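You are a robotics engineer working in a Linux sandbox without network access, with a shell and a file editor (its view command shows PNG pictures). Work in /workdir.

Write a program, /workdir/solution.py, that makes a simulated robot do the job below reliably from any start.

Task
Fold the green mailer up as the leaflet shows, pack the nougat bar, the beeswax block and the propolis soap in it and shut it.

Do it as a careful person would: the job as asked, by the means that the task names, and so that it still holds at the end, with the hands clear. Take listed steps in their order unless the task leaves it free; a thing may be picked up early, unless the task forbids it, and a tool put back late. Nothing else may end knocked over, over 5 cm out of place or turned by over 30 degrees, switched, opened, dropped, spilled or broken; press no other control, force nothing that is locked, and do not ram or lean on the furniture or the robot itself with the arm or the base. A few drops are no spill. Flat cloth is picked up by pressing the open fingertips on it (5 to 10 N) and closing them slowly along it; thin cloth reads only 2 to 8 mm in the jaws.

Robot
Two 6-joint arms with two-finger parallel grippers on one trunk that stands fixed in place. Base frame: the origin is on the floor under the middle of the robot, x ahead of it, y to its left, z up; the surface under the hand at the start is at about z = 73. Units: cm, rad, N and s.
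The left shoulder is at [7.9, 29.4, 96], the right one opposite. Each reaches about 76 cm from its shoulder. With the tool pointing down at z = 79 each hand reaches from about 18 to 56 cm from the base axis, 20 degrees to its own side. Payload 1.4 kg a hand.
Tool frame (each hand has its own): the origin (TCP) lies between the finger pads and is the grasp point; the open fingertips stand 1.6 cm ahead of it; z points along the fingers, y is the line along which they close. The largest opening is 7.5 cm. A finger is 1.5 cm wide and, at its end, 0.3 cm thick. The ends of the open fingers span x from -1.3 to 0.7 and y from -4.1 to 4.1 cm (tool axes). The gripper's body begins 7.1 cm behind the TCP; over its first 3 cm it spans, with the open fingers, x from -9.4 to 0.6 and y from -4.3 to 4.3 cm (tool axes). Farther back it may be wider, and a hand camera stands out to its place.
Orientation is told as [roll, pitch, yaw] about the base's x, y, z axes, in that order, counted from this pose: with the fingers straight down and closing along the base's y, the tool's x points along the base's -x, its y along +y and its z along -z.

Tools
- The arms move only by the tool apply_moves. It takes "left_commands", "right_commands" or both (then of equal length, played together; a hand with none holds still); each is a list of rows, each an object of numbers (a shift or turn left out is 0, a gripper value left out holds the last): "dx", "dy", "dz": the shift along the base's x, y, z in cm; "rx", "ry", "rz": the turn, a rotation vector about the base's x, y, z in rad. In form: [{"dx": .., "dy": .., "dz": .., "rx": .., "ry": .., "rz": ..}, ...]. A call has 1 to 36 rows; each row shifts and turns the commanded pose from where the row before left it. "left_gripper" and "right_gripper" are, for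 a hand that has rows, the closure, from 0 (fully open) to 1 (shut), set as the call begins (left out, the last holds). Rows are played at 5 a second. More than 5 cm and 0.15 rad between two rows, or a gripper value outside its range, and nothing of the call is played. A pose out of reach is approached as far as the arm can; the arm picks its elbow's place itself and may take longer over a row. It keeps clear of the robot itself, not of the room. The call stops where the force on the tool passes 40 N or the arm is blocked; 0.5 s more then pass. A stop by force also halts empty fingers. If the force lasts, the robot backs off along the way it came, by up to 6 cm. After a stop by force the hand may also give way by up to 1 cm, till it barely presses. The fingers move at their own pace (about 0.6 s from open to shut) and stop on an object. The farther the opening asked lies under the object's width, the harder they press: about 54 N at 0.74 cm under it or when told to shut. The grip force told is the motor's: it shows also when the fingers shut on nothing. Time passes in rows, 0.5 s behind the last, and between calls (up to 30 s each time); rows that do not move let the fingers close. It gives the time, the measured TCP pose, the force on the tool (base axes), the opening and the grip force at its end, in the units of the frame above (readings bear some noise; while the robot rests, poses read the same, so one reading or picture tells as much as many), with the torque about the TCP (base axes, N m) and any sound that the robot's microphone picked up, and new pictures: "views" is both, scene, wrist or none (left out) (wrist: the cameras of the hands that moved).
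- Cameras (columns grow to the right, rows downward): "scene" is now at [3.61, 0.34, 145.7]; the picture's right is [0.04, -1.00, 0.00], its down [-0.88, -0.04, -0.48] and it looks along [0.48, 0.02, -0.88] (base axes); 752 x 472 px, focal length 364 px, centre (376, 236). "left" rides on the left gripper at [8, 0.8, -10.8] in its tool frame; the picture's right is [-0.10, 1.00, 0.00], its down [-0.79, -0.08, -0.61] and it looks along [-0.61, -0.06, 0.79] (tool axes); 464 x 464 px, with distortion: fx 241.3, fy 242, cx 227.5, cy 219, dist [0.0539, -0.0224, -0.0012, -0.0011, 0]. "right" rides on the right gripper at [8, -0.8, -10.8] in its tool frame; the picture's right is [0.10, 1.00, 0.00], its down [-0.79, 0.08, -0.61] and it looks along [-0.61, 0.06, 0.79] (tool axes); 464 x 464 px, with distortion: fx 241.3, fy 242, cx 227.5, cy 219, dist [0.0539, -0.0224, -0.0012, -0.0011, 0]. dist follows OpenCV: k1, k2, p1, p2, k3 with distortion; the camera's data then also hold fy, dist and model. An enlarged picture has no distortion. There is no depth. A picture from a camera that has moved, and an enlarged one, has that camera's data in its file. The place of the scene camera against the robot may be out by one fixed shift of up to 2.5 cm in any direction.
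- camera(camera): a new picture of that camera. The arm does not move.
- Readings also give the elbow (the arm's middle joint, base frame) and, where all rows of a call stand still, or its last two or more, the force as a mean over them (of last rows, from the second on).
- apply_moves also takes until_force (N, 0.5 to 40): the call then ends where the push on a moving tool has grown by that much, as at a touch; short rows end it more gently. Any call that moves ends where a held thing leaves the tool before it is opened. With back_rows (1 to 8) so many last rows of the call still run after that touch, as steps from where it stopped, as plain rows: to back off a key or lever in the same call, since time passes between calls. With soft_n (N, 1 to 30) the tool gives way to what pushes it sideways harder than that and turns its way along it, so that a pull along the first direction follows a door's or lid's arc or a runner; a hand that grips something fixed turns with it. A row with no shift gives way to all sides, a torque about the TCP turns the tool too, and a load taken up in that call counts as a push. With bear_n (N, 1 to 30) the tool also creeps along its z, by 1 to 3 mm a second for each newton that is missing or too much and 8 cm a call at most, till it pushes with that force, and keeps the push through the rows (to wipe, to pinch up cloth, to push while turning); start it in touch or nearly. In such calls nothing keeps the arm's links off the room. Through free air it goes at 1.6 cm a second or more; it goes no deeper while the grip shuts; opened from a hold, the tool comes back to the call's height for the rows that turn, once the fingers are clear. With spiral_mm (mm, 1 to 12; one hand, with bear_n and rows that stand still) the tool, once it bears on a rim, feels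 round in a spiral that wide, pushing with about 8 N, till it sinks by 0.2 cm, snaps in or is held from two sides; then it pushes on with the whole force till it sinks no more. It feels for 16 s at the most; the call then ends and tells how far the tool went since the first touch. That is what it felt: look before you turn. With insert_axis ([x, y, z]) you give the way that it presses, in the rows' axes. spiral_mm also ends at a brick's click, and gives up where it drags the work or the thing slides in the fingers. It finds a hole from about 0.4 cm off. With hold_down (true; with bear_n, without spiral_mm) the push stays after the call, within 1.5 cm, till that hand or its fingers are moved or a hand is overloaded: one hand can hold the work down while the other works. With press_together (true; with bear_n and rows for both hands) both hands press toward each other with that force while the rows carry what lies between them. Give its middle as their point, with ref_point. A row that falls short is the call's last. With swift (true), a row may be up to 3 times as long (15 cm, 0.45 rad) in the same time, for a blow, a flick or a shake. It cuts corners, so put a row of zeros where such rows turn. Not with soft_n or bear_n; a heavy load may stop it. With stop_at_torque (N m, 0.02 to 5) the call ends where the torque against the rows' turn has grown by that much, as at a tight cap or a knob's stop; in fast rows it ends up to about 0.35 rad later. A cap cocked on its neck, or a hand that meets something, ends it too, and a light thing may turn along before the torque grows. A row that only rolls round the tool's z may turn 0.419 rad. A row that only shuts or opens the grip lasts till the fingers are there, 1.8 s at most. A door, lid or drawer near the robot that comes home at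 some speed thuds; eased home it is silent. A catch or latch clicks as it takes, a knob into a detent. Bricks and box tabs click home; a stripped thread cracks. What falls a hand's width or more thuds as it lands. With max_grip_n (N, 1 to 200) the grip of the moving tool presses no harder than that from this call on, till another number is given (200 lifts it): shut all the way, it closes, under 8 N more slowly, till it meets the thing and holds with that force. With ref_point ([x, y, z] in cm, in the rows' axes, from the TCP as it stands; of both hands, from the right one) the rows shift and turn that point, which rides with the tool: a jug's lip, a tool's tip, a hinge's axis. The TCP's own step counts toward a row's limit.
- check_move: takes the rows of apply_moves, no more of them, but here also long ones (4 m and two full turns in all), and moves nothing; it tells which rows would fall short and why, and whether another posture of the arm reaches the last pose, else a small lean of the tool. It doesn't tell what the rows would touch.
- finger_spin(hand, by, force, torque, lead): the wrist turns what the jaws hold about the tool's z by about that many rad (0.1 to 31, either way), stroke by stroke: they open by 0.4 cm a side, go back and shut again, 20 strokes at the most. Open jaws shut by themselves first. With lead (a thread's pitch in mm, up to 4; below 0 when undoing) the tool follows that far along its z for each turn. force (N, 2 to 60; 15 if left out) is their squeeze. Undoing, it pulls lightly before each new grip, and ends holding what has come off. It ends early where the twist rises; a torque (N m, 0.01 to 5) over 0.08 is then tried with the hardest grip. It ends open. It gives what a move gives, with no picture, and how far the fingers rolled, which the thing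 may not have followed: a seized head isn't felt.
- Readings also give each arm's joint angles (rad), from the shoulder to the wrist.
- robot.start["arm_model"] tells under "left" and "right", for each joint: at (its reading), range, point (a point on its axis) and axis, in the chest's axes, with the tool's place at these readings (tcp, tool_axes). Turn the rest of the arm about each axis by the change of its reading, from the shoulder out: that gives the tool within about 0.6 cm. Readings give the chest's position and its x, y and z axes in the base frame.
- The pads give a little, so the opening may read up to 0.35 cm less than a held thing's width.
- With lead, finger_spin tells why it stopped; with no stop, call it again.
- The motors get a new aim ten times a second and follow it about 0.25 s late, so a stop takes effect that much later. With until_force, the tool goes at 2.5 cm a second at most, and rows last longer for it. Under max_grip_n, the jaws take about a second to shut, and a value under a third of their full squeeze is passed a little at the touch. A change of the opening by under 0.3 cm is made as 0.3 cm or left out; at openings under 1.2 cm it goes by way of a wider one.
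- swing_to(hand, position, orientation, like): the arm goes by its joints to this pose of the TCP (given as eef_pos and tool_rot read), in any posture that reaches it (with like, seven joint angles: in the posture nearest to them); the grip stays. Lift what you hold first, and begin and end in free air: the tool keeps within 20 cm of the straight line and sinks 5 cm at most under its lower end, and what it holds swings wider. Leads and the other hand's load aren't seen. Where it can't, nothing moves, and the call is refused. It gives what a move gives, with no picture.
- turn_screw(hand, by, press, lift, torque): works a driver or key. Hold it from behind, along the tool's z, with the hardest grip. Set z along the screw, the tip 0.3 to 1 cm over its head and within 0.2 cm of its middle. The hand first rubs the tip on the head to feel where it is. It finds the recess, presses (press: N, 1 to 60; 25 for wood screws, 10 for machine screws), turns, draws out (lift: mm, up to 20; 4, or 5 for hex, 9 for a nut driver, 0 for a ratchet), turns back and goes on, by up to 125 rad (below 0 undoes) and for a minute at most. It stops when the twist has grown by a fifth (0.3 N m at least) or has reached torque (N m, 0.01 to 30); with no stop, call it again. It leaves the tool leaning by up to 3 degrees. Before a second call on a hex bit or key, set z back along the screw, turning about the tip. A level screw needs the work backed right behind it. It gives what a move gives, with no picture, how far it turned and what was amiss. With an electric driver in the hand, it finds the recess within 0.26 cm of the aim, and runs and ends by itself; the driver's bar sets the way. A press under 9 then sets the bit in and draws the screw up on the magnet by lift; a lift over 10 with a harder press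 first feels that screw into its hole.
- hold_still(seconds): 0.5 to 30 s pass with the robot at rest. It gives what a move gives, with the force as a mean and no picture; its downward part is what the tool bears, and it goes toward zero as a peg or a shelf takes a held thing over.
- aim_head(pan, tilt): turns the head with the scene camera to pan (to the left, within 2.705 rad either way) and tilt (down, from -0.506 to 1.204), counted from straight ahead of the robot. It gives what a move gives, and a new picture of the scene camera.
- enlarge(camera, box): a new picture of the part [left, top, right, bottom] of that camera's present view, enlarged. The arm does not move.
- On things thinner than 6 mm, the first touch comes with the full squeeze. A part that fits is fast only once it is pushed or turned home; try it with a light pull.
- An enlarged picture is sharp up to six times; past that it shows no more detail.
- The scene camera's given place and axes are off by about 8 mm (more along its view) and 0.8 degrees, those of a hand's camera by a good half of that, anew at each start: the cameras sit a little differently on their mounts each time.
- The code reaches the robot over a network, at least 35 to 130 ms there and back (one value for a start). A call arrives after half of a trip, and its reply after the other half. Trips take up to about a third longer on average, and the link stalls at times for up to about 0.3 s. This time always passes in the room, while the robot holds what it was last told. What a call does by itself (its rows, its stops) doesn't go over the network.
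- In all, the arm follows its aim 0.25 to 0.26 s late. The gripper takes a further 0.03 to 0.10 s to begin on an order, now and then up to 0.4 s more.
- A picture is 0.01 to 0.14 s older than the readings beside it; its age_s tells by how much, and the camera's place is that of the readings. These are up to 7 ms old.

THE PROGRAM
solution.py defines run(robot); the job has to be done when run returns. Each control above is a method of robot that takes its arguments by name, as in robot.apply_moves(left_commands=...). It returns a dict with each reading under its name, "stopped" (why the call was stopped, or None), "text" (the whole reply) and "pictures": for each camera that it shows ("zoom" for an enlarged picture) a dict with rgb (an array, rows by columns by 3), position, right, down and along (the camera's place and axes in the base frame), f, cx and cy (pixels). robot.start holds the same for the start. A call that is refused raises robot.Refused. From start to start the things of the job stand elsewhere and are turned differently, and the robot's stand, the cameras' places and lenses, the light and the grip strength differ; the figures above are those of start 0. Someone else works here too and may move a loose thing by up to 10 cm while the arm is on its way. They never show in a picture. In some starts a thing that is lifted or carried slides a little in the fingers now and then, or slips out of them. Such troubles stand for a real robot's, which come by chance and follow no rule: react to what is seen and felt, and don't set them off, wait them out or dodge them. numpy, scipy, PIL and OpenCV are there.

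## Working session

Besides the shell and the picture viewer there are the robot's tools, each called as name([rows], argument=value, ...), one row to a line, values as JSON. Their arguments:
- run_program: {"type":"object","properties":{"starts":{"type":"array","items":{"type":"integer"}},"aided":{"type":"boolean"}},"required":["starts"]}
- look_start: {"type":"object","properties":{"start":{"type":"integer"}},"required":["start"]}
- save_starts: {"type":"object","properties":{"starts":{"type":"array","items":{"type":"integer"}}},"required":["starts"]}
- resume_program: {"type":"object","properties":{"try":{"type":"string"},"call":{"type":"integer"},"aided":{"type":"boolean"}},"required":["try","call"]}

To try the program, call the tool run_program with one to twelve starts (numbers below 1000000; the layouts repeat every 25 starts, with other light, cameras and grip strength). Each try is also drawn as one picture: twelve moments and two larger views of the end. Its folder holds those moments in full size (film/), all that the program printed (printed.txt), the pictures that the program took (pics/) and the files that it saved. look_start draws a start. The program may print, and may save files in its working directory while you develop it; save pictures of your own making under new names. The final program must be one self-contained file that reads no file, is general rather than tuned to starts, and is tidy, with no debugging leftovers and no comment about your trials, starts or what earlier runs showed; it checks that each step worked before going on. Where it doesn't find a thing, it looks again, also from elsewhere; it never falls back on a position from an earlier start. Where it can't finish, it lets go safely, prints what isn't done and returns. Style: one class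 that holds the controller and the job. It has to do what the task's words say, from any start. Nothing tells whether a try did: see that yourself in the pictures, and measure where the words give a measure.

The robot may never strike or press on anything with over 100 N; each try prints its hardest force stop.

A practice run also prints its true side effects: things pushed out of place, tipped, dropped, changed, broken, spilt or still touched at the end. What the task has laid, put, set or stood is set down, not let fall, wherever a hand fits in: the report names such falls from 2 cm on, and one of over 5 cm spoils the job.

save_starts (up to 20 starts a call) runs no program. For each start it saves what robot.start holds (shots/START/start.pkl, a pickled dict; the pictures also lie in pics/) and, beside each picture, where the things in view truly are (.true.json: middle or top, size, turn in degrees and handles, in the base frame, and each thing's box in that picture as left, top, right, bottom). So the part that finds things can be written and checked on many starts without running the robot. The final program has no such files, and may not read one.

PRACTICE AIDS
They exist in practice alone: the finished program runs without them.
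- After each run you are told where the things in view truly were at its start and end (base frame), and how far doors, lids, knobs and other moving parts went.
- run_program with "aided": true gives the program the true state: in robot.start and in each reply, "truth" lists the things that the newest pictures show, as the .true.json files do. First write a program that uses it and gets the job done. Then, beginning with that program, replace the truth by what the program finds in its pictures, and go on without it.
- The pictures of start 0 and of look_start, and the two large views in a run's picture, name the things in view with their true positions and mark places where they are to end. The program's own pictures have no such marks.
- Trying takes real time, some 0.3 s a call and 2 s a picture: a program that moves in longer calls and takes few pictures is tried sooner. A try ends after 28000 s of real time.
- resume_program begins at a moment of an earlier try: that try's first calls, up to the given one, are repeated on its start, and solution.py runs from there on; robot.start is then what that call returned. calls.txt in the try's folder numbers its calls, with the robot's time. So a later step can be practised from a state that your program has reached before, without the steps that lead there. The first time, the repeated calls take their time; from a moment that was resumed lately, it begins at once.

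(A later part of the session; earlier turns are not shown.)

```bash
cd /workdir; cat src/a_head.py src/b_motion.py src/y_run.py src/x_dev.py
```

```text
"""Fold a one-piece mailer, pack three goods in it and shut it.

Lengths are in cm, forces in N and angles in degrees (joint angles and rotation
vectors in rad). Hand poses are given in a work frame that stands on the table
under the middle of the mailer's floor: u to the robot's right, v away from the
robot, z up. They are written for the right hand and mirrored for the left one.
"""
from collections import namedtuple
from itertools import islice, product

import cv2
import numpy as np
from scipy.ndimage import map_coordinates
from scipy.optimize import least_squares

RAD = np.pi / 180
UP = np.array([0.0, 0.0, 1.0])
TABLE = 73.0

RIGHT, LEFT = 1, -1
SIDES = (RIGHT, LEFT)
HAND = {RIGHT: "right", LEFT: "left"}
JOINTS = [0, 1, 3, 4, 5, 6]
JOINT_STIFFNESS = np.array([25000, 35000, 35000, 1600, 1280, 1280.0])  # N cm / rad
FULL_OPENING = 7.5
FULL_GRIP = 200
GENTLE_GRIP = 4
FINGERTIP = 1.8

# The blank, laid flat: u along the front wall, v toward the lid.
CARD = 0.28
HALF_DEPTH = 4.65
WALL_HEIGHT = 4.94
LID_LENGTH = 8.97
WING_HINGE = 7.21
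PLACE = ("x", "y", "yaw")
FOLD_LINE = -3.2  # v at which the hands work on the sideways blank
HELD_WALL = 75  # the front wall's angle while a hand holds it

# Waypoints from which the hand cameras look at the flat blank.
STATIONS = [(13, -4, 13, 10, -10, -90), (13, -2, 5, 55, 0, -90), (12, 0, 7, 40, 0, 0), (11, -2, 9, 15, 0, 0),
            (12, 0, 11, 10, 0, -130), (13, 2, 6, 0, -25, -90), (12, -2, 5, 12, 0, -90), (12, 0, 5, 30, 0, -90),
            (12, 2, 7, 22, -25, 0), (14, 0, 9, 62, 0, -90), (14, 2, 9, 0, -40, -90)]

# Size, and colour as log(G/R), log(B/G) and log brightness over those of the wood.
GOODS = {
    "nougat bar": ((9.5, 2.7, 1.7), (0.26, 0.33, 0.40)),
    "beeswax block": ((5.6, 3.4, 1.7), (0.05, -0.64, 0.08)),
    "propolis soap": ((5.4, 3.6, 1.8), (-0.20, -0.21, 0.15)),
}
CARD_COLOUR = 0.69

Pose = namedtuple("Pose", "place axes wrench", defaults=[np.zeros(6)])
Frame = namedtuple("Frame", "origin axes")
Panel = namedtuple("Panel", "name parent hinge outward outline")
Good = namedtuple("Good", "x y yaw size")
Grasp = namedtuple("Grasp", "side turn pitch roll width")
View = namedtuple("View", "place axes lens colour green")


def sin(angle):
    return np.sin(angle * RAD)


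def cos(angle):
    return np.cos(angle * RAD)


def wrap(angle, period=360):
    return (angle + period / 2) % period - period / 2


def unit(vectors):
    return vectors / (np.linalg.norm(vectors, axis=-1, keepdims=True) + 1e-12)


def rotation(vector):
    return cv2.Rodrigues(np.asarray(vector, float))[0]


def rotation_vector(matrix):
    return cv2.Rodrigues(np.ascontiguousarray(matrix))[0].ravel()


def squared_up(axes):
    left, _, right = np.linalg.svd(np.array(axes, float).T)
    return left @ right


def table_frame(x, y, yaw):
    return Frame(np.array([x, y, TABLE]), rotation(UP * yaw * RAD))


def swung(pose, centre, axis, angle):
    """The pose turned about a line."""
    turn = rotation(axis * angle * RAD)
    return pose._replace(place=centre + turn @ (pose.place - centre), axes=turn @ pose.axes)


def blank_panels():
    """The panels of the blank, each after the one that it hangs on."""
    def whole(half):
        return half + [(-u, v) for u, v in half[::-1]]

    notch = [(0.3, -8.38), (0.8, -8.68), (1.1, -9.45)]
    panels = [
        ("floor", None, (0, 0), (0, 1), whole([(8.32, -4.65), (8.32, 4.65)])),
        ("front", "floor", (0, -4.65), (0, -1), whole(notch + [(8, -9.45), (8, -4.65)])),
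        ("back", "floor", (0, 4.65), (0, 1), whole([(8, 4.65), (8, 9.45)])),
        ("lid", "back", (0, 9.45), (0, 1), whole([(7.21, 9.45), (7.21, 18.42)])),
        ("flap", "lid", (0, 18.42), (0, 1),
         whole([(6.8, 18.42), (6.8, 20.4), (6.55, 21.4), (6, 22.1), (5.3, 22.5), (4.5, 22.65)])),
    ]
    ear = [(8, 4.9), (11.95, 4.9), (12.3, 5.25), (12.3, 7.7), (9.8, 9.2), (8, 9.3)]
    wing = [(7.21, 9.65), (7.8, 9.72), (8.4, 10.05), (9.2, 10.7), (10.2, 11.95),
            (11.16, 13.65), (11.16, 16.6), (7.21, 17.98)]
    for side, hand in HAND.items():
        for name, parent, hinge, outline in (
            ("front ear", "front", 8, [(u, -v) for u, v in ear[::-1]]),
            ("back ear", "back", 8, ear),
            ("outer", "floor", 8.32, [(8.32, -4.7), (13.12, -4.8), (13.12, 4.8), (8.32, 4.7)]),
            ("top", f"{hand} outer", 13.12, [(13.12, -4.4), (13.82, -4.4), (13.82, 4.4), (13.12, 4.4)]),
            ("inner", f"{hand} top", 13.82, [(13.82, -4.4), (18.45, -4.1), (18.45, 4.1), (13.82, 4.4)]),
            ("wing", "lid", 7.21, wing),
        ):
            outline = [(side * u, v) for u, v in outline[::side]]
            panels.append((f"{hand} {name}", parent, (side * hinge, 0), (side, 0), outline))
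    return [Panel(name, parent, np.array([*hinge, 0.0]), np.array([*outward, 0.0]),
                  np.array([(u, v, 0.0) for u, v in outline]))
            for name, parent, hinge, outward, outline in panels]


class Failure(Exception):
    """A step did not work."""


class MailerJob:
    def __init__(self, robot):
        self.robot = robot
        self.reading = robot.start
        self.arms = {side: robot.start["arm_model"][HAND[side]] for side in SIDES}
        self.tool_axes = {side: squared_up(self.arms[side]["tool_axes"]) for side in SIDES}
        self.chest = np.array(robot.start["chest position"], float)
        # Per arm: joint offsets, base shift, camera shift and camera turn.
        self.arm_error = {side: np.zeros(15) for side in SIDES}
        self.scene_error = np.zeros(6)
        self.sightings = []
        self.touches = []
        self.sent = {}
        self.aim = {}
        for side in SIDES:
            self.resync(side)
        self.frame = table_frame(39, 0, -90)
        self.panels = blank_panels()
        self.sample_blank()
        # The mailer as last seen: its place and the angle of every crease.
        self.box = dict.fromkeys(["x", "y", "yaw"] + [panel.name for panel in self.panels[1:]], 0.0)
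        # The hand that the front wall faces while the mailer lies sideways, else 0.
        self.front_side = 0
        self.goods = {}
        self.packed = {}
        self.heard = []
        self.todo = ["fold the mailer"] + [f"pack the {name}" for name in GOODS] + ["shut the mailer"]

    # ------------------------------------------------------------------ arms

    def read(self, side, name):
        return self.reading[f"{HAND[side]}_{name}"]

    def joints(self, side):
        return np.array(self.read(side, "joint angles"), float)[JOINTS]

    def forward(self, side, joints):
        """The tool's place and axes and the Jacobian at these joint angles."""
        arm = self.arms[side]
        turn, shift, points, axes = np.eye(3), self.chest, [], []
        for angle, j in zip(joints, JOINTS):
            points.append(turn @ arm["point"][j] + shift)
            axes.append(unit(turn @ arm["axis"][j]))
            step = rotation(axes[-1] * (angle - arm["at"][j]))
            turn, shift = step @ turn, step @ (shift - points[-1]) + points[-1]
        place = turn @ arm["tcp"] + shift
        return place, turn @ self.tool_axes[side], np.hstack([np.cross(axes, place - points), axes]).T

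    def inverse(self, side, pose, joints):
        """The joint readings at which the tool truly has this pose, and by how much they miss it."""
        offsets, shift = self.arm_error[side][:6], self.arm_error[side][6:9]
        weight = np.array([1, 1, 1, 15, 15, 15.0])
        joints = joints + offsets
        for _ in range(40):
            place, axes, jacobian = self.forward(side, joints)
            miss = np.r_[pose.place - shift - place, rotation_vector(pose.axes @ axes.T)] * weight
            if np.abs(miss).max() < 0.01:
                break
            scaled = jacobian * weight[:, None]
            joints = joints + np.clip(np.linalg.solve(scaled.T @ scaled + np.eye(6), scaled.T @ miss), -0.3, 0.3)
        return joints - offsets, np.abs(miss).max()

    def posture(self, side, pose):
        """Joint angles for a pose, found from the middle of the ranges, and their room to the limits."""
        joints, miss = self.inverse(side, pose, np.array([0, 0.3, 1.3, 0.9, 1.57, 0]))
        limits = np.array(self.arms[side]["range"])[JOINTS]
        room = np.minimum(joints - limits[:, 0], limits[:, 1] - joints).min() / RAD
        return joints, room if miss < 0.05 else -90

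    def room(self, side, poses):
        return min(self.posture(side, pose)[1] for pose in poses)

    def read_pose(self, side):
        roll, pitch, yaw = self.read(side, "tool_rot")
        axes = rotation([0, 0, yaw]) @ rotation([0, pitch, 0]) @ rotation([roll, 0, 0])
        return Pose(np.array(self.read(side, "eef_pos"), float), axes @ np.diag([-1.0, 1, -1]))

    def true_pose(self, side):
        error, joints = self.arm_error[side], self.joints(side)
        place, axes, _ = self.forward(side, joints + error[:6])
        return Pose(place + error[6:9] + self.read_pose(side).place - self.forward(side, joints)[0], axes)

    def resync(self, side):
        """After a stop the robot counts its rows from where the hand is."""
        self.sent[side] = self.read_pose(side)
        self.aim[side] = self.true_pose(side)

    def point(self, u, v, z, frame=None):
        origin, axes = frame or self.frame
        return origin + axes @ [u, v, z]

    def at(self, side, u, v, z, out=0, away=0, cam=-90, finger=0, push=(0, 0, 0), frame=None):
        """The pose with the fingertips at (u, v, z), pushing with a force.

        The hand leans `out` along u and `away` along v, and its camera points to the
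        azimuth `cam`. With open jaws, `finger` is the offset of the finger that is meant.
        """
        frame = frame or self.frame
        along = -unit(np.array([side * np.tan(out * RAD), np.tan(away * RAD), 1]))
        across = np.array([side * cos(cam), sin(cam), 0])
        across = unit(across - along * (across @ along))
        axes = frame.axes @ np.array([across, np.cross(along, across), along]).T
        lever = axes @ [0.15, side * finger, FINGERTIP]
        force = frame.axes @ (np.array(push, float) * [side, 1, 1])
        return Pose(self.point(side * u, v, z, frame) - lever, axes, np.r_[force, np.cross(lever, force)])

    def tip(self, side):
        """Where the fingertips are, as (u, v, z)."""
        place, axes, _ = self.true_pose(side)
        return self.frame.axes.T @ (place + axes @ [0.15, 0, FINGERTIP] - self.frame.origin) * [side, 1, 1]

    def plan(self, paths, step, rows):
        """Rows for the paths, and the poses that they end at. The soft joints are led by the push."""
        sent, joints = dict(self.sent), {side: self.joints(side) for side in paths}
        plans = {side: [] for side in paths}
        for k in range(max(map(len, paths.values()))):
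            legs = {}
            for side, path in paths.items():
                pose = path[min(k, len(path) - 1)]
                joints[side] = self.inverse(side, pose, joints[side])[0]
                lead = pose.wrench @ self.forward(side, joints[side])[2] / JOINT_STIFFNESS
                place, axes, _ = self.forward(side, joints[side] + lead)
                legs[side] = np.r_[place - sent[side].place, rotation_vector(axes @ sent[side].axes.T)]
                sent[side] = Pose(place, axes)

            def needed(shift):
                return max(max(np.linalg.norm(leg[:3]) / shift, np.linalg.norm(leg[3:]) / 0.13)
                           for leg in legs.values())

            count = max(rows, int(np.ceil(needed(step) - 0.02)))
            for side, leg in legs.items():
                plans[side] += [dict(zip(("dx", "dy", "dz", "rx", "ry", "rz"), map(float, leg / count)))] * count
        return plans, sent

    def move(self, paths, jaws=None, grip=None, step=3.0, rows=1, carrying=False):
        """Take the hands through their poses, together. `jaws` are openings, set at the outset."""
        paths = {side: path if isinstance(path, list) else [path] for side, path in paths.items()}
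        options = {} if grip is None else {"max_grip_n": grip}
        if jaws is not None:
            for side, opening in (jaws if isinstance(jaws, dict) else dict.fromkeys(paths, jaws)).items():
                options[f"{HAND[side]}_gripper"] = float(np.clip(1 - opening / FULL_OPENING, 0, 1))
        plans, ends = self.plan(paths, step, rows)
        for first in range(0, len(next(iter(plans.values()))), 36):
            commands = {f"{HAND[side]}_commands": plan[first:first + 36] for side, plan in plans.items()}
            self.reading = self.robot.apply_moves(**commands, **options)
            self.heard.append(str(self.reading.get("heard")))
            stopped = self.reading["stopped"]
            if stopped or "short by" in self.reading["text"]:
                for side in paths:
                    self.resync(side)
                if stopped and (carrying or "held thing" not in stopped):
                    raise Failure(f"a move was stopped ({stopped})")
                return self.finish_move(paths, step, carrying)
        for side, path in paths.items():
            self.sent[side], self.aim[side] = ends[side], path[-1]

    def finish_move(self, paths, step, carrying):
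        """Go on with a move that was cut short, from the waypoint that is nearest."""
        rest = {}
        for side, path in paths.items():
            gaps = [self.gap(side, pose) for pose in path]
            rest[side] = path[min(int(np.argmin(gaps)) + 1, len(path) - 1):]
        plans, ends = self.plan(rest, step, 2)
        self.reading = self.robot.apply_moves(
            **{f"{HAND[side]}_commands": plan[:36] for side, plan in plans.items()})
        complete = not self.reading["stopped"] and "short by" not in self.reading["text"]
        for side, path in paths.items():
            if complete and len(plans[side]) <= 36:
                self.sent[side], self.aim[side] = ends[side], path[-1]
            else:
                self.resync(side)
        if (carrying and self.reading["stopped"]) or max(self.gap(side, paths[side][-1]) for side in paths) > 3:
            raise Failure("a hand did not get where it should")

    def gap(self, side, pose):
        place, axes, _ = self.true_pose(side)
        return np.linalg.norm(place - pose.place) + 10 * np.linalg.norm(rotation_vector(axes @ pose.axes.T))

    def go(self, side, *waypoints, **options):
        """Move one hand through waypoints that are given as for `at`."""
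        self.move({side: [self.at(side, *waypoint) for waypoint in waypoints]}, **options)

    def set_jaws(self, side, opening, grip=FULL_GRIP, rows=3):
        self.move({side: self.aim[side]}, jaws=opening, grip=grip, rows=rows)

    def swing_path(self, side, goal):
        """A straight way to the goal on which the hand turns as its joints allow."""
        start, end = self.joints(side), self.posture(side, goal)[0]
        path = []
        for share in (0.25, 0.5, 0.75):
            axes = self.forward(side, start + (end - start) * share + self.arm_error[side][:6])[1]
            path.append(Pose(self.aim[side].place + (goal.place - self.aim[side].place) * share, axes))
        return path + [goal]

    def swing(self, goals, **options):
        self.move({side: self.swing_path(side, goal) for side, goal in goals.items()}, step=4, **options)

    def reachable(self, paths):
        """Whether the robot can follow the paths without meeting a limit or itself."""
        plans, _ = self.plan(paths, 1e3, 1)
        commands = {}
        for side, plan in plans.items():
            commands[f"{HAND[side]}_commands"] = merged = []
            for k, row in enumerate(plan):
                if k and row is plan[k - 1]:
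                    merged[-1] = {key: merged[-1][key] + row[key] for key in row}
                else:
                    merged.append(row)
        return "short by" not in self.robot.check_move(**commands)["text"]

    def stand_aside(self):
        """Both hands far out, where the head camera sees the whole table."""
        frame = table_frame(31, 0, -90)
        self.swing({side: self.at(side, 41, 0, 17, 5, frame=frame) for side in SIDES}, jaws=0, grip=FULL_GRIP)

    def ready(self, *sides, **options):
        """The hands beside the mailer, out of the camera's way."""
        frame = table_frame(37, 0, -90)
        self.swing({side: self.at(side, 25, 0, 12, 20, -5, -70, frame=frame) for side in sides}, **options)



def run(robot):
    MailerJob(robot).work()


import sys,pickle,base64,zlib,time,traceback
def P_(*a):
    with open('log.txt','a') as f: print(' '.join(map(str,a)).replace(', ',','),file=f)
def r_(a,n=1): return np.round(np.asarray(a,float),n).tolist()
TN={'front':'front wall','back':'back wall','lid':'lid','flap':'tuck flap'}; AB={'front':'F','back':'B','lid':'L','flap':'T'}
for h_ in ('left','right'):
    for a_,b_,c_ in (('front ear','front ear','fe'),('back ear','back ear','be'),('outer','outer wall','o'),('top','wall top','t'),('inner','inner wall','i'),('wing','lid wing','w')):
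        TN[f'{h_} {a_}']=f'{h_} {b_}'; AB[f'{h_} {a_}']=h_[0].upper()+c_
class Rec:
    def __init__(s,rb,n): s.rb=rb; s.n=n; s.tr={}; s.fresh=set(); s.Refused=rb.Refused; s.start=rb.start; s.note(rb.start); s.t=0
    def note(s,r):
        if r.get('truth'):
            s.fresh={t['name'].replace('green mailer ','') for t in r['truth']}
            for t in r['truth']: s.tr[t['name'].replace('green mailer ','')]=t
        s.t=r.get('t',getattr(s,'t',0))
    def __getattr__(s,n):
        def f(**k):
            s.n+=1; r=getattr(s.rb,n)(**k); s.note(r)
            if r.get('heard'): P_('  heard',r['heard'],who())
            if n=='apply_moves' and (r['stopped'] or 'short by' in r['text']): P_('  STOP',s.n,who(),r['stopped'],[v for k,v in r.items() if 'short by' in str(v)+k and k!='text'])
            return r
        return f
def who():
    f=sys._getframe(1)
    while f and (f.f_code.co_name in ('f','move','go','swing','set_jaws','finish_move','look','check_place','<lambda>','ready','find_good','best_place','both','jaws_at','overfold','carry_good') ): f=f.f_back
    return f'{f.f_code.co_name}:{f.f_lineno}'
class Dev(MailerJob):
    def truth(s,ranges=()):
        tr=s.robot.tr; m=tr.get('green mailer')
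        if not m: return ' '.join(f"{AB[k]}={s.box[k]:.0f}" for k in ranges)
        o=f"d{r_([s.box['x']-m['centre'][0],s.box['y']-m['centre'][1],wrap(s.box['yaw']-m['yaw'])])}"+(f" t{m['tilt']}" if m['tilt'] else '')
        for k,n in TN.items():
            if n in s.robot.fresh:
                v=tr[n]['now']
                if k in ranges: o+=f" {AB[k]}={s.box[k]:.0f}/{v:.0f}"
                elif abs(v-s.box[k])>7: o+=f" {AB[k]}({s.box[k]:.0f}/{v:.0f})"
        return o
    def track(s,view,box,ranges):
        t=time.process_time(); b,f=super().track(view,box,ranges); s.fit=f; s.cpu=time.process_time()-t
        if SAVE: np.savez_compressed(f'view{s.robot.n}.npz',green=view.green.astype(np.float16),meta=np.array([dict(place=view.place,axes=view.axes,lens=view.lens,box=box,ranges=ranges,res=b,tr=s.robot.tr,fresh=s.robot.fresh)]))
        return b,f
    def look(s,ranges=None,**e):
        super().look(ranges,**e); P_(f' L{s.robot.n}',who(),r_(s.box_place()),f'{s.fit:.2f}',s.truth(ranges or ()))
    def find_good(s,view,name,*a,**k):
        g=super().find_good(view,name,*a,**k); t=s.robot.tr.get(name)
        P_(f' G{s.robot.n}',who(),name[:3],g and r_(g[:3]),'EDGE' if g and g.size[1]<2 else '',t and (f"d{r_([g.x-t['centre'][0],g.y-t['centre'][1],wrap(g.yaw-t['yaw'],180)])}" if g else t['centre']),t and t['tilt'] or '')
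        return g
    def move(s,paths,*a,**k):
        super().move(paths,*a,**k); w=who()
        for side in paths:
            q=s.joints(side); lim=np.array(s.arms[side]['range'])[JOINTS]; m=np.minimum(q-lim[:,0],lim[:,1]-q)/RAD
            if m.min()<1: P_('  limit',w,HAND[side],m.argmin(),r_(m.min()))
        if w.split(':')[0] in TRACE:
            if TRUTH: s.robot.camera(camera='scene')
            P_(f'  {s.robot.n}',w,*(f"{HAND[d][0]}{r_(s.tip(d))} e{r_(s.frame.axes.T@(s.true_pose(d).place-s.aim[d].place)*[d,1,1])} F{np.round(s.frame.axes.T@s.read(d,'contact_force')*[d,1,1]).astype(int).tolist()} w{s.read(d,'width'):.1f}" for d in paths),
               *((f"{AB[k]}={s.robot.tr[TN[k]]['now']:.0f}" for k in TRUTH if TN[k] in s.robot.fresh)))
    def solve_errors(s):
        t=time.process_time(); super().solve_errors(); P_(' cal',len(s.sightings[-1][1]),f'{time.process_time()-t:.1f}s',*(r_(s.arm_error[d][:6]/RAD) for d in SIDES),'touch',[r_((lambda p,a,_:(p+s.arm_error[d][6:9]+a@[.15,0,FINGERTIP])[2]-TABLE)(*s.forward(d,q+s.arm_error[d][:6])),2) for d,q in s.touches])
    def let_go(s):
        P_(' LET GO',s.robot.n,repr(sys.exc_info()[1]))
        if HALT: s.robot.enlarge(camera='scene',box=[230,150,520,340]); P_(s.truth()); raise SystemExit_()
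        super().let_go()
    def stages(s):
        def wrapped(f):
            def g():
                P_(f'== {f.__name__} call {s.robot.n} t {s.robot.t}')
                st={k:v for k,v in s.__dict__.items() if k not in ('robot','overview','panels','panel_map') and not k.startswith('edge_')}
                st['reading']={k:v for k,v in s.reading.items() if k not in ('pictures','truth')}
                if hasattr(s,'overview'): st['overview']=s.overview._replace(colour=None,green=np.zeros(s.overview.green.shape,np.uint8))
                open(f'state_{f.__name__}_{s.robot.n}.txt','w').write(base64.b64encode(zlib.compress(pickle.dumps((s.robot.n,plain(st))))).decode())
                if f.__name__==STOP: raise SystemExit_()
                f()
            return g
        L=super().stages(); names=[f.__name__ for f in L]
        return [wrapped(f) for f in L[names.index(FROM) if FROM else 0:]]
class SystemExit_(Exception): pass
def plain(o):
    if hasattr(o,'_fields'): return ('@',type(o).__name__,[plain(x) for x in o])
    if isinstance(o,dict): return {k:plain(v) for k,v in o.items()}
    if isinstance(o,(list,tuple)): return type(o)(plain(x) for x in o)
    return o
def rich(o):
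    if isinstance(o,tuple) and len(o)==3 and isinstance(o[0],str) and o[0]=='@': return globals()[o[1]](*map(rich,o[2]))
    if isinstance(o,dict): return {k:rich(v) for k,v in o.items()}
    if isinstance(o,(list,tuple)): return type(o)(rich(x) for x in o)
    return o
def run(robot):
    if STATE:
        n,st=pickle.loads(zlib.decompress(base64.b64decode(STATE))); st=rich(st); rec=Rec(robot,n)
        rec.start={**st['reading'],**st['arms0']}; j=Dev(rec); j.__dict__.update(st)
    else: j=Dev(Rec(robot,0)); j.arms0={k:robot.start[k] for k in ('arm_model','chest position')}
    try: j.work()
    except SystemExit_: pass
    except Exception: P_(traceback.format_exc()[-900:])
    P_('END',j.robot.n,j.robot.t,len(j.todo))
    if j.robot.tr: j.robot.camera(camera='scene'); P_(' '.join(f"{AB[k]}={j.robot.tr[n]['now']:.0f}" for k,n in TN.items() if n in j.robot.fresh))
```

```bash
cd /workdir; cat src/c_vision.py
```

```text
    # ---------------------------------------------------------------- cameras

    def view(self, picture, place, axes):
        """A picture with its colours taken relative to the wood's, and its camera's pose."""
        rgb = cv2.GaussianBlur(picture["rgb"].astype(np.float32), (0, 0), 0.7) + 6
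        colour = np.dstack([np.log(rgb[..., 1] / rgb[..., 0]), np.log(rgb[..., 2] / rgb[..., 1]),
                            np.log(rgb.mean(2))])
        woody = (colour[..., 0] < -0.25) & (colour[..., 1] < -0.3)
        colour -= np.median(colour[woody], 0) if woody.mean() > 0.05 else np.float32([-0.4, -0.56, 4.6])
        lens = {key: value for key, value in picture.items() if key in ("f", "fy", "cx", "cy", "dist")}
        return View(place, axes, lens, colour, colour[..., 0] / CARD_COLOUR)

    @staticmethod
    def given_pose(picture):
        axes = squared_up([picture["right"], picture["down"], picture["along"]])
        return np.array(picture["position"], float), axes

    def scene_camera(self, given, error):
        return given[0] + error[:3], rotation(error[3:]) @ given[1]

    def hand_camera(self, side, given, error):
        """The true pose of a hand's camera from the joint readings and its given place on the tool."""
        joints, mount, mount_axes = given
        place, axes, _ = self.forward(side, joints + error[:6])
        return place + error[6:9] + axes @ (mount + error[9:12]), axes @ rotation(error[12:]) @ mount_axes

    def scene_view(self, top_left=None, bottom_right=None):
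        """The head camera's picture, or an enlargement that holds a part of it."""
        if top_left is None:
            picture = self.robot.camera(camera="scene")["pictures"]["scene"]
        else:
            size = np.array(self.overview.green.shape[::-1])
            half = size / 2 * min(1, ((bottom_right - top_left) / size).max())
            middle = np.clip((top_left + bottom_right) / 2, half, size - half)
            box = [int(edge) for edge in (*(middle - half), *(middle + half))]
            picture = self.robot.enlarge(camera="scene", box=box)["pictures"]["zoom"]
        self.scene_given = self.given_pose(picture)
        view = self.view(picture, *self.scene_camera(self.scene_given, self.scene_error))
        if top_left is None:
            self.overview = view
        return view

    def hand_view(self, side):
        """A hand camera's picture, and the readings that its pose follows from."""
        picture = self.robot.camera(camera=HAND[side])["pictures"][HAND[side]]
        tool, (place, axes) = self.read_pose(side), self.given_pose(picture)
        given = self.joints(side), tool.axes.T @ (place - tool.place), tool.axes.T @ axes
        return self.view(picture, *self.hand_camera(side, given, self.arm_error[side])), given

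    @staticmethod
    def project(view, points):
        """Pixels and depths of points in the base frame."""
        lens, local = view.lens, (points - view.place) @ view.axes
        depth = np.maximum(local[..., 2], 1e-3)
        x, y = local[..., 0] / depth, local[..., 1] / depth
        if "dist" in lens:
            k1, k2, p1, p2 = lens["dist"][:4]
            r2 = np.minimum(x * x + y * y, 2.5)
            radial = 1 + k1 * r2 + k2 * r2 * r2
            x, y = (x * radial + 2 * p1 * x * y + p2 * (r2 + 2 * x * x),
                    y * radial + p1 * (r2 + 2 * y * y) + 2 * p2 * x * y)
        return np.stack([x * lens["f"] + lens["cx"], y * lens.get("fy", lens["f"]) + lens["cy"]], -1), depth

    @staticmethod
    def pixel_values(image, pixels):
        return map_coordinates(image, [pixels[..., 1] - 0.5, pixels[..., 0] - 0.5], order=1, cval=0.5)

    def from_above(self, view, image, corner, shape, cell, height=0.0):
        """The image laid onto a level plane: rows run along x and columns along y from the corner."""
        x, y = np.indices(shape) * cell + np.reshape(corner, (2, 1, 1))
        pixels = self.project(view, np.dstack([x, y, np.full(shape, TABLE + height)]))[0] - 0.5
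        return cv2.remap(image.astype(np.float32), np.clip(pixels, -9, 9999).astype(np.float32), None,
                         cv2.INTER_LINEAR)

    @staticmethod
    def shadow(view, polygons, corner, shape, cell, height=0.0):
        """What the polygons hide of such a plane."""
        mask = np.zeros(shape, np.uint8)
        for polygon in polygons:
            rays = polygon - view.place
            spots = view.place[:2] + rays[:, :2] * ((TABLE + height - view.place[2]) / rays[:, 2:])
            cv2.fillPoly(mask, [np.int32((spots - corner)[:, ::-1] / cell * 16)], 1, cv2.LINE_8, 4)
        return mask.astype(np.float32)

    @staticmethod
    def card_or_wood(view):
        """+1 where the picture shows card, -1 where it shows the table, 0 elsewhere."""
        return (view.green > 0.68).astype(np.float32) - (view.green < 0.22)

    # ---------------------------------------------------- model of the mailer

    def sample_blank(self):
        """A map of which panel lies where on the blank, and points along all panel edges."""
        self.panel_map = np.full((500, 500), -1, np.int16)
        for index, panel in enumerate(self.panels):
            cv2.fillPoly(self.panel_map, [np.int32(np.round(panel.outline[:, 1::-1] * 10 + 250))], index)
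        points, normals, owners = [], [], []
        for index, panel in enumerate(self.panels):
            for start, end in zip(panel.outline, np.roll(panel.outline, -1, 0)):
                count = int(np.linalg.norm(end - start) / 0.45)
                points += [start + (end - start) * (k + 0.5) / count for k in range(count)]
                normals += [np.cross(unit(end - start), UP)] * count
                owners += [index] * count
        self.edge_points, self.edge_normals, self.edge_owners = map(np.array, (points, normals, owners))
        beyond = self.panel_under(self.edge_points + 0.15 * self.edge_normals)
        parents = [panel.parent for panel in self.panels]
        names = [panel.name for panel in self.panels]
        self.edge_is_cut = np.array([
            other < 0 or (parents[other] != names[own] and parents[own] != names[other])
            for own, other in zip(self.edge_owners, beyond)])

    def panel_under(self, flat):
        cells = np.clip(np.round(flat[..., :2] * 10 + 250), 0, 499).astype(int)
        return self.panel_map[cells[..., 0], cells[..., 1]]

    def placements(self, box):
        """For each panel the turn and shift that take it from the flat blank to the base frame."""
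        placed = {}
        for panel in self.panels:
            if panel.parent is None:
                placed[panel.name] = rotation(UP * box["yaw"] * RAD), np.array([box["x"], box["y"], TABLE + CARD / 2])
                continue
            turn, shift = placed[panel.parent]
            angle = box[panel.name] * RAD
            folded = turn @ rotation([panel.outward[1] * angle, -panel.outward[0] * angle, 0])
            placed[panel.name] = folded, shift + (turn - folded) @ panel.hinge
        return np.array([turn for turn, _ in placed.values()]), np.array([shift for _, shift in placed.values()])

    def outlines(self, box):
        return [panel.outline @ turn.T + shift for panel, turn, shift in zip(self.panels, *self.placements(box))]

    def edges(self, box, eye, chosen=slice(None), thickness=CARD):
        """The edge points on the faces turned to the eye, with their outward and lengthwise directions."""
        turns, shifts = (placed[self.edge_owners[chosen]] for placed in self.placements(box))
        points = np.einsum("nij,nj->ni", turns, self.edge_points[chosen]) + shifts
        normals = np.einsum("nij,nj->ni", turns, self.edge_normals[chosen])
        faces = turns[:, :, 2]
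        facing = np.clip((unit(eye - points) * faces).sum(1, keepdims=True) * 20, -1, 1)
        return points + faces * facing * thickness / 2, normals, np.cross(faces, normals)

    def card_on_rays(self, box, eye, points):
        """For each panel and point: how far behind the point the ray from the eye meets the panel."""
        turns, shifts = self.placements(box)
        starts = np.einsum("pji,pj->pi", turns, eye - shifts)[:, None]
        rays = (points - eye) @ turns
        share = -starts[..., 2] / np.where(np.abs(rays[..., 2]) < 1e-6, 1e-6, rays[..., 2])
        hit = self.panel_under(starts + rays * share[..., None]) == np.arange(len(turns))[:, None]
        return np.where(hit, (share - 1) * np.linalg.norm(points - eye, axis=1), np.inf)

    def visible_edges(self, view, box):
        """The edge points at which green should end in the picture: indices, pixels and normals there."""
        points, normals, lengthwise = self.edges(box, view.place)
        rays = unit(points - view.place)
        outward = unit(np.cross(lengthwise, rays))
        outward *= np.sign((outward * normals).sum(1, keepdims=True))
        behind = self.card_on_rays(box, view.place, points + 0.25 * outward)
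        alone = np.isinf(behind).all(0)
        bared = self.edge_is_cut & ((normals * rays).sum(1) < -0.45) & (behind.min(0) > -0.6)
        pixels, depth = self.project(view, points)
        inside = ((pixels > 4) & (pixels < np.array(view.green.shape[::-1]) - 4)).all(1)
        chosen = np.flatnonzero((alone | bared) & inside & (rays @ view.axes[:, 2] > 0.55))
        along = unit(self.project(view, points + 0.1 * lengthwise)[0] - pixels)
        across = along[:, ::-1] * [1, -1]
        across *= np.sign(((self.project(view, points + 0.1 * outward)[0] - pixels) * across).sum(1, keepdims=True))
        return chosen, pixels[chosen], across[chosen]

    def match_edges(self, view, box, reach, beyond):
        """Where green truly ends near each visible edge point, searched `reach` pixels each way."""
        chosen, pixels, across = self.visible_edges(view, box)
        offsets = np.arange(-reach - 2.5, reach + 2.6, 0.5)
        green = self.pixel_values(view.green, pixels[:, None] + offsets[:, None] * across[:, None])
        drop = green[:, 3:-7] - green[:, 7:-3]
        score = np.where((green[:, :-10] > 0.7) & (green[:, 10:] < beyond),
                         drop * (1 - 0.4 * np.abs(offsets[5:-5]) / reach), 0)
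        found = score.max(1) > 0.15
        spots = pixels + offsets[5:-5][score.argmax(1)][:, None] * across
        return chosen[found], spots[found], across[found]

    def agreement(self, view, box):
        """The length of the model's edges that the picture bears out."""
        _, pixels, across = self.visible_edges(view, box)
        step = across * max(1.5, 0.14 * view.lens["f"] / np.linalg.norm(view.place - [box["x"], box["y"], TABLE]))
        inside, outside = self.pixel_values(view.green, pixels - step), self.pixel_values(view.green, pixels + step)
        return 0.45 * (np.clip((inside - 0.55) / 0.3, 0, 1) * np.clip((0.6 - outside) / 0.4, 0, 1)).sum()

    def cut_edges_seen(self, view, lines, box):
        """The length of the model's cut edges that show as brown lines on the green."""
        points, normals, _ = self.edges(box, view.place, thickness=0)
        facing = self.edge_is_cut & ((normals * unit(points - view.place)).sum(1) < -0.4)
        return 0.45 * self.pixel_values(lines, self.project(view, points[facing])[0]).sum()

    def search_mailer(self, view, box, yaws, corner, shape, cell):
        """The place at which the mailer's outline best covers what is green, and the share covered."""
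        seen = self.from_above(view, self.card_or_wood(view), corner, shape, cell)
        size = int(76 / cell)
        seen = np.pad(seen, size // 2)
        origin = np.array([box["x"], box["y"]]) - size // 2 * cell
        best = (-np.inf,)
        for yaw in yaws:
            mask = self.shadow(view, self.outlines({**box, "yaw": yaw}), origin, (size, size), cell)
            rim = cv2.dilate(mask, np.ones((int(3 / cell) | 1,) * 2)) - mask
            _, score, _, (column, row) = cv2.minMaxLoc(cv2.matchTemplate(seen, mask - 0.5 * rim, cv2.TM_CCORR))
            if score > best[0]:
                best = score, corner[0] + row * cell, corner[1] + column * cell, yaw, mask.sum() + 0.5 * rim.sum()
        score, x, y, yaw, full = best
        return {**box, "x": x, "y": y, "yaw": wrap(yaw)}, score / full

    def refine(self, view, box, keys, reaches):
        """Fit the named values of the box to the edges in the picture."""
        scale = np.linalg.norm(view.place - [box["x"], box["y"], TABLE]) / view.lens["f"]
        spread = np.array([2.0 if key in ("x", "y") else 8.0 for key in keys])
        for reach in reaches:
            chosen, spots, across = self.match_edges(view, box, max(2, round(reach / scale)), 0.5)

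            def misses(change):
                changed = {**box, **{key: box[key] + by for key, by in zip(keys, change)}}
                pixels = self.project(view, self.edges(changed, view.place, chosen)[0])[0]
                return ((pixels - spots) * across).sum(1) * scale

            start = misses(np.zeros(len(keys)))
            slopes = np.array([(misses(step) - start) / step.sum() for step in np.diag(spread / 100)]).T
            change = np.zeros(len(keys))
            for _ in range(5):
                weight = 1 / (1 + ((start + slopes @ change) / (reach / 3)) ** 2) / 0.15 ** 2
                change = -np.linalg.solve(slopes.T * weight @ slopes + np.diag(spread ** -2.0), slopes.T * weight @ start)
            box = {**box, **{key: box[key] + by for key, by in zip(keys, change)}}
        return box

    def find_mailer(self):
        """Search the whole table for the mailer, as it is folded now."""
        view = self.scene_view()
        start = {**self.box, "x": 40.0, "y": 0.0}
        box, share = self.search_mailer(view, start, range(-180, 180, 5), (15, -35), (110, 140), 0.5)
        if share < 0.4:
            raise Failure("the mailer is not to be seen")
        self.box = self.refine(view, box, ["x", "y", "yaw"], (1.5, 1.0, 0.6))

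    def mailer_view(self):
        corners = np.vstack(self.outlines(self.box))
        pixels = self.project(self.overview, corners)[0]
        return self.scene_view(pixels.min(0) - 16, pixels.max(0) + 16)

    def track(self, view, box, ranges):
        """Fit the mailer's place and the named creases, each within its range. Also gives the share fitted."""
        cell = 0.2
        corner, shape = np.array([box["x"] - 25, box["y"] - 30]), (280, 300)
        width = int(0.6 * view.lens["f"] / np.linalg.norm(view.place - [box["x"], box["y"], TABLE])) | 1
        closed = cv2.morphologyEx(view.green, cv2.MORPH_CLOSE, cv2.getStructuringElement(cv2.MORPH_ELLIPSE, (width,) * 2))
        lines = cv2.GaussianBlur(np.clip((closed - view.green - 0.15) * 2, 0, 1) * (closed > 0.68), (0, 0), width / 8)
        seen = self.from_above(view, self.card_or_wood(view._replace(green=closed)), corner, shape, cell)

        def score(box):
            covered = self.shadow(view, self.outlines(box), corner, shape, cell)
            return ((covered * seen).sum() * cell ** 2 + 0.5 * self.agreement(view, box)
                    + 2 * self.cut_edges_seen(view, lines, box))

        def scanned(box, key, values):
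            return max(({**box, key: float(value)} for value in values), key=score)

        def shifted(box, reach):
            mask = self.shadow(view, self.outlines(box), corner, shape, cell)
            steps = int(reach / cell)
            column, row = cv2.minMaxLoc(cv2.matchTemplate(np.pad(seen, steps), mask, cv2.TM_CCORR))[3]
            return {**box, "x": box["x"] + (row - steps) * cell, "y": box["y"] + (column - steps) * cell}

        def settled(box):
            for key, (low, high) in ranges.items():
                box = scanned(box, key, [box[key], *np.arange(low, high + 1, 3)])
            return self.refine(view, box, ["x", "y", "yaw", *ranges], (0.6, 0.35))

        moved = max((shifted({**box, "yaw": box["yaw"] + by}, 4) for by in range(-12, 13, 3)), key=score)
        moved = self.refine(view, moved, ["x", "y", "yaw"], (0.8, 0.4))
        box = settled(max(settled(box), settled(moved), key=score))
        covered = self.shadow(view, self.outlines(box), corner, shape, cell) > 0
        card = seen > 0.5
        near = cv2.dilate(covered.astype(np.uint8), np.ones((15, 15))) > 0
        wrong = (covered & (seen < -0.5)).sum() + (card & near & ~covered).sum()
        return box, 1 - wrong / max((covered & card).sum(), 1)

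    def look(self, ranges=None, **expected):
        """See where the mailer is and how the named creases stand."""
        self.box.update(expected)
        box, fitted = self.track(self.mailer_view(), self.box, ranges or {})
        if fitted < 0.65:
            self.find_mailer()
            box, fitted = self.track(self.mailer_view(), self.box, ranges or {})
        self.box = box
        self.frame = table_frame(box["x"], box["y"], box["yaw"] - 90 * self.front_side)

    # -------------------------------------------------------------- the goods

    @staticmethod
    def block_outline(x, y, yaw, size):
        """The faces of a block that lies on the table."""
        ring = np.array([(1, 1, 0), (-1, 1, 0), (-1, -1, 0), (1, -1, 0)]) * (np.array(size) / 2 - 0.05)
        low = ring @ rotation(UP * yaw * RAD).T + [x, y, TABLE]
        high = low + UP * size[2]
        return [high] + [np.array([low[k], low[k - 1], high[k - 1], high[k]]) for k in range(4)]

    def find_good(self, view, name, corner, extent, least=0.6):
        """The good in the part of the table from the corner on, or None."""
        (length, width, height), colour = GOODS[name]
        noise = np.float32([0.04, 0.09])
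        seen, wanted = view.colour[..., :2] / noise, colour[:2] / noise
        share = np.minimum(seen @ wanted / (wanted @ wanted), 1.4)
        alike = ((share > 0.55) & (np.linalg.norm(seen - share[..., None] * wanted, axis=2) < 3.2)
                 & (view.colour[..., 2] > colour[2] - 0.65))
        hand = (view.colour[..., 1] > 0.3) & (view.colour[..., 2] < -0.25) & (view.green < 0.65)
        image = np.where(alike, 1.0, np.where(hand, -0.05, -1.0))

        def best_place(middle, extent, cell, yaws, sizes):
            span = int(15 / cell) | 1
            corner = middle - np.array(extent) / 2
            shape = tuple(int(side / cell) + span for side in extent)
            seen = self.from_above(view, image, corner - span // 2 * cell, shape, cell, height / 2)
            best = (-np.inf,)
            for size in sizes:
                for yaw in yaws:
                    mask = self.shadow(view, self.block_outline(*middle, yaw, size), middle - span // 2 * cell,
                                       (span, span), cell, height / 2)
                    rim = cv2.dilate(mask, np.ones((int(2.4 / cell) | 1,) * 2)) - mask
                    scores = (cv2.matchTemplate(seen, mask, cv2.TM_CCORR)
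                              - cv2.matchTemplate(np.maximum(seen, 0), rim, cv2.TM_CCORR))
                    _, score, _, (column, row) = cv2.minMaxLoc(scores)
                    if score > best[0]:
                        best = score, score / max(mask.sum(), 1), corner + np.array([row, column]) * cell, yaw, size
            return best[1:]

        flat, on_edge = (length, width, height), (length, height, width)
        _, middle, yaw, _ = best_place(np.add(corner, np.divide(extent, 2)), extent, 0.35, range(0, 180, 15), [flat])
        _, middle, yaw, size = best_place(middle, (3, 3), 0.15, yaw + np.arange(-24, 25, 4), [flat, on_edge])
        fitted, middle, yaw, size = best_place(middle, (0.8, 0.8), 0.08, yaw + np.arange(-4, 4.1, 1), [size])
        return Good(*middle, yaw, size) if fitted > least else None

    # ------------------------------------------------------------ calibration

    def locate_camera(self, view, reaches):
        """The camera's pose against the flat blank and the information on it, or None."""
        def moved(change):
            return view._replace(place=view.place + change[:3], axes=rotation(change[3:]) @ view.axes)

        change = np.zeros(6)
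        for reach in reaches:
            chosen, spots, across = self.match_edges(moved(change), self.box, reach, 0.3)
            if len(chosen) < 45:
                return None
            points = self.edges(self.box, view.place, chosen)[0]

            def misses(change):
                pixels = self.project(moved(change), points)[0]
                return np.r_[((pixels - spots) * across).sum(1), change / [3, 3, 3, 0.1, 0.1, 0.1]]

            fit = least_squares(misses, change, loss="soft_l1", f_scale=reach / 6, x_scale=[1, 1, 1, .03, .03, .03])
            change = fit.x
        if np.median(np.abs(fit.fun)) > 0.7:
            return None
        return moved(change), fit.jac.T @ fit.jac / 2.0 ** 2

    def roughly_aligned(self, view):
        """The view turned so that the blank's outline falls on the one in the picture."""
        seen = cv2.GaussianBlur(self.card_or_wood(view), (0, 0), 3)
        card, wood = np.maximum(seen, 0), np.maximum(-seen, 0)
        shifts = np.mgrid[-60:61:4, -60:61:4].reshape(2, -1).T
        best = (-1,)
        for roll in (-4, -2, 0, 2, 4):
            rolled = view._replace(axes=view.axes @ rotation(UP * roll * RAD))
            _, pixels, across = self.visible_edges(rolled, self.box)

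            def values(image, offset):
                spots = pixels + offset * across + shifts[:, None]
                return map_coordinates(image, [spots[..., 1], spots[..., 0]], order=0)

            score = (values(card, -5) * values(wood, 5)).sum(1)
            if score.max() > best[0]:
                best = score.max(), rolled, shifts[score.argmax()] * 0.85 / view.lens["f"]
        _, rolled, (right, down) = best
        return rolled._replace(axes=rolled.axes @ rotation([down, -right, 0]))

    def sighting(self, camera, given, view, reaches):
        """One camera's pose in the frame of the flat blank, with the weights of its six parts."""
        located = self.locate_camera(view, reaches)
        if located is None:
            return []
        view, information = located
        origin, axes = table_frame(self.box["x"], self.box["y"], self.box["yaw"])
        play = [0.01] * 3 + [0.0002] * 3 if camera == "scene" else [0.06] * 3 + [0.003] * 3
        weights = np.linalg.cholesky(np.linalg.inv(np.linalg.inv(information) + np.diag(play) ** 2)).T
        return [(camera, given, axes.T @ (view.place - origin), axes.T @ view.axes, weights)]

    def solve_errors(self):
        """Fit the arms' and cameras' errors and the blank's places to all sightings."""
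        arm_spread = [0.06] * 6 + [0.8] * 3 + [0.35] * 3 + [0.008] * 3
        spread = np.array(2 * arm_spread + [1.2] * 3 + [0.012] * 3)
        first_places = np.ravel([place for place, _ in self.sightings])

        def misses(values):
            errors = {RIGHT: values[:15], LEFT: values[15:30]}
            parts = []
            for place, (_, sightings) in zip(values[36:].reshape(-1, 3), self.sightings):
                origin, axes = table_frame(*place)
                for camera, given, seen_place, seen_axes, weights in sightings:
                    if camera == "scene":
                        pose = self.scene_camera(given, values[30:36])
                    else:
                        pose = self.hand_camera(camera, given, errors[camera])
                    parts.append(weights @ np.r_[pose[0] - origin - axes @ seen_place,
                                                 rotation_vector(pose[1] @ (axes @ seen_axes).T)])
            heights = []
            for side, joints in self.touches:
                place, axes, _ = self.forward(side, joints + errors[side][:6])
                heights.append((place + errors[side][6:9] + axes @ [0.15, 0, FINGERTIP])[2] - TABLE - 0.08)
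            return np.r_[np.concatenate(parts), np.divide(heights, 0.06), values[:36] / spread]

        start = np.r_[self.arm_error[RIGHT], self.arm_error[LEFT], self.scene_error, first_places]
        scale = np.r_[spread, np.ones(len(first_places))]
        values = least_squares(misses, start, x_scale=scale, max_nfev=6).x
        values = least_squares(misses, values, x_scale=scale, loss="soft_l1", f_scale=3, max_nfev=8).x
        self.arm_error = {RIGHT: values[:15], LEFT: values[15:30]}
        self.scene_error = values[30:36]
        self.box.update(zip(("x", "y", "yaw"), values[-3:]))
        self.overview = self.overview._replace(
            **dict(zip(("place", "axes"), self.scene_camera(self.scene_given, self.scene_error))))
        for side in SIDES:
            self.aim[side] = self.true_pose(side)

    def calibrate(self, stations):
        """Take pictures of the flat blank with all cameras and fit the errors of arms and cameras."""
        for _ in range(3):
            self.look()
            before = np.array([self.box[key] for key in PLACE])
            view = self.mailer_view()
            sightings = self.sighting("scene", self.scene_given, view, (6, 3, 2))
            x, y, _ = self.point(0, 5, 0, table_frame(*before))
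            frame = table_frame(np.clip(x, 37, 43), np.clip(y, -6, 6), -90)
            for station in stations:
                self.swing({side: self.at(side, *station, frame=frame) for side in SIDES}, jaws=0)
                for side in SIDES:
                    view, given = self.hand_view(side)
                    sightings += self.sighting(side, given, self.roughly_aligned(view), (20, 12, 6, 3))
            self.ready(*SIDES)
            self.look()
            lay_still = np.abs(wrap(before - [self.box[key] for key in ("x", "y", "yaw")])).max() < 0.7
            cameras = [sighting[0] for sighting in sightings]
            if lay_still and "scene" in cameras and min(map(cameras.count, SIDES)) >= len(stations) - 2:
                self.sightings.append((before, sightings))
                self.solve_errors()
                return
        raise Failure("the hand cameras do not make out the blank")
```

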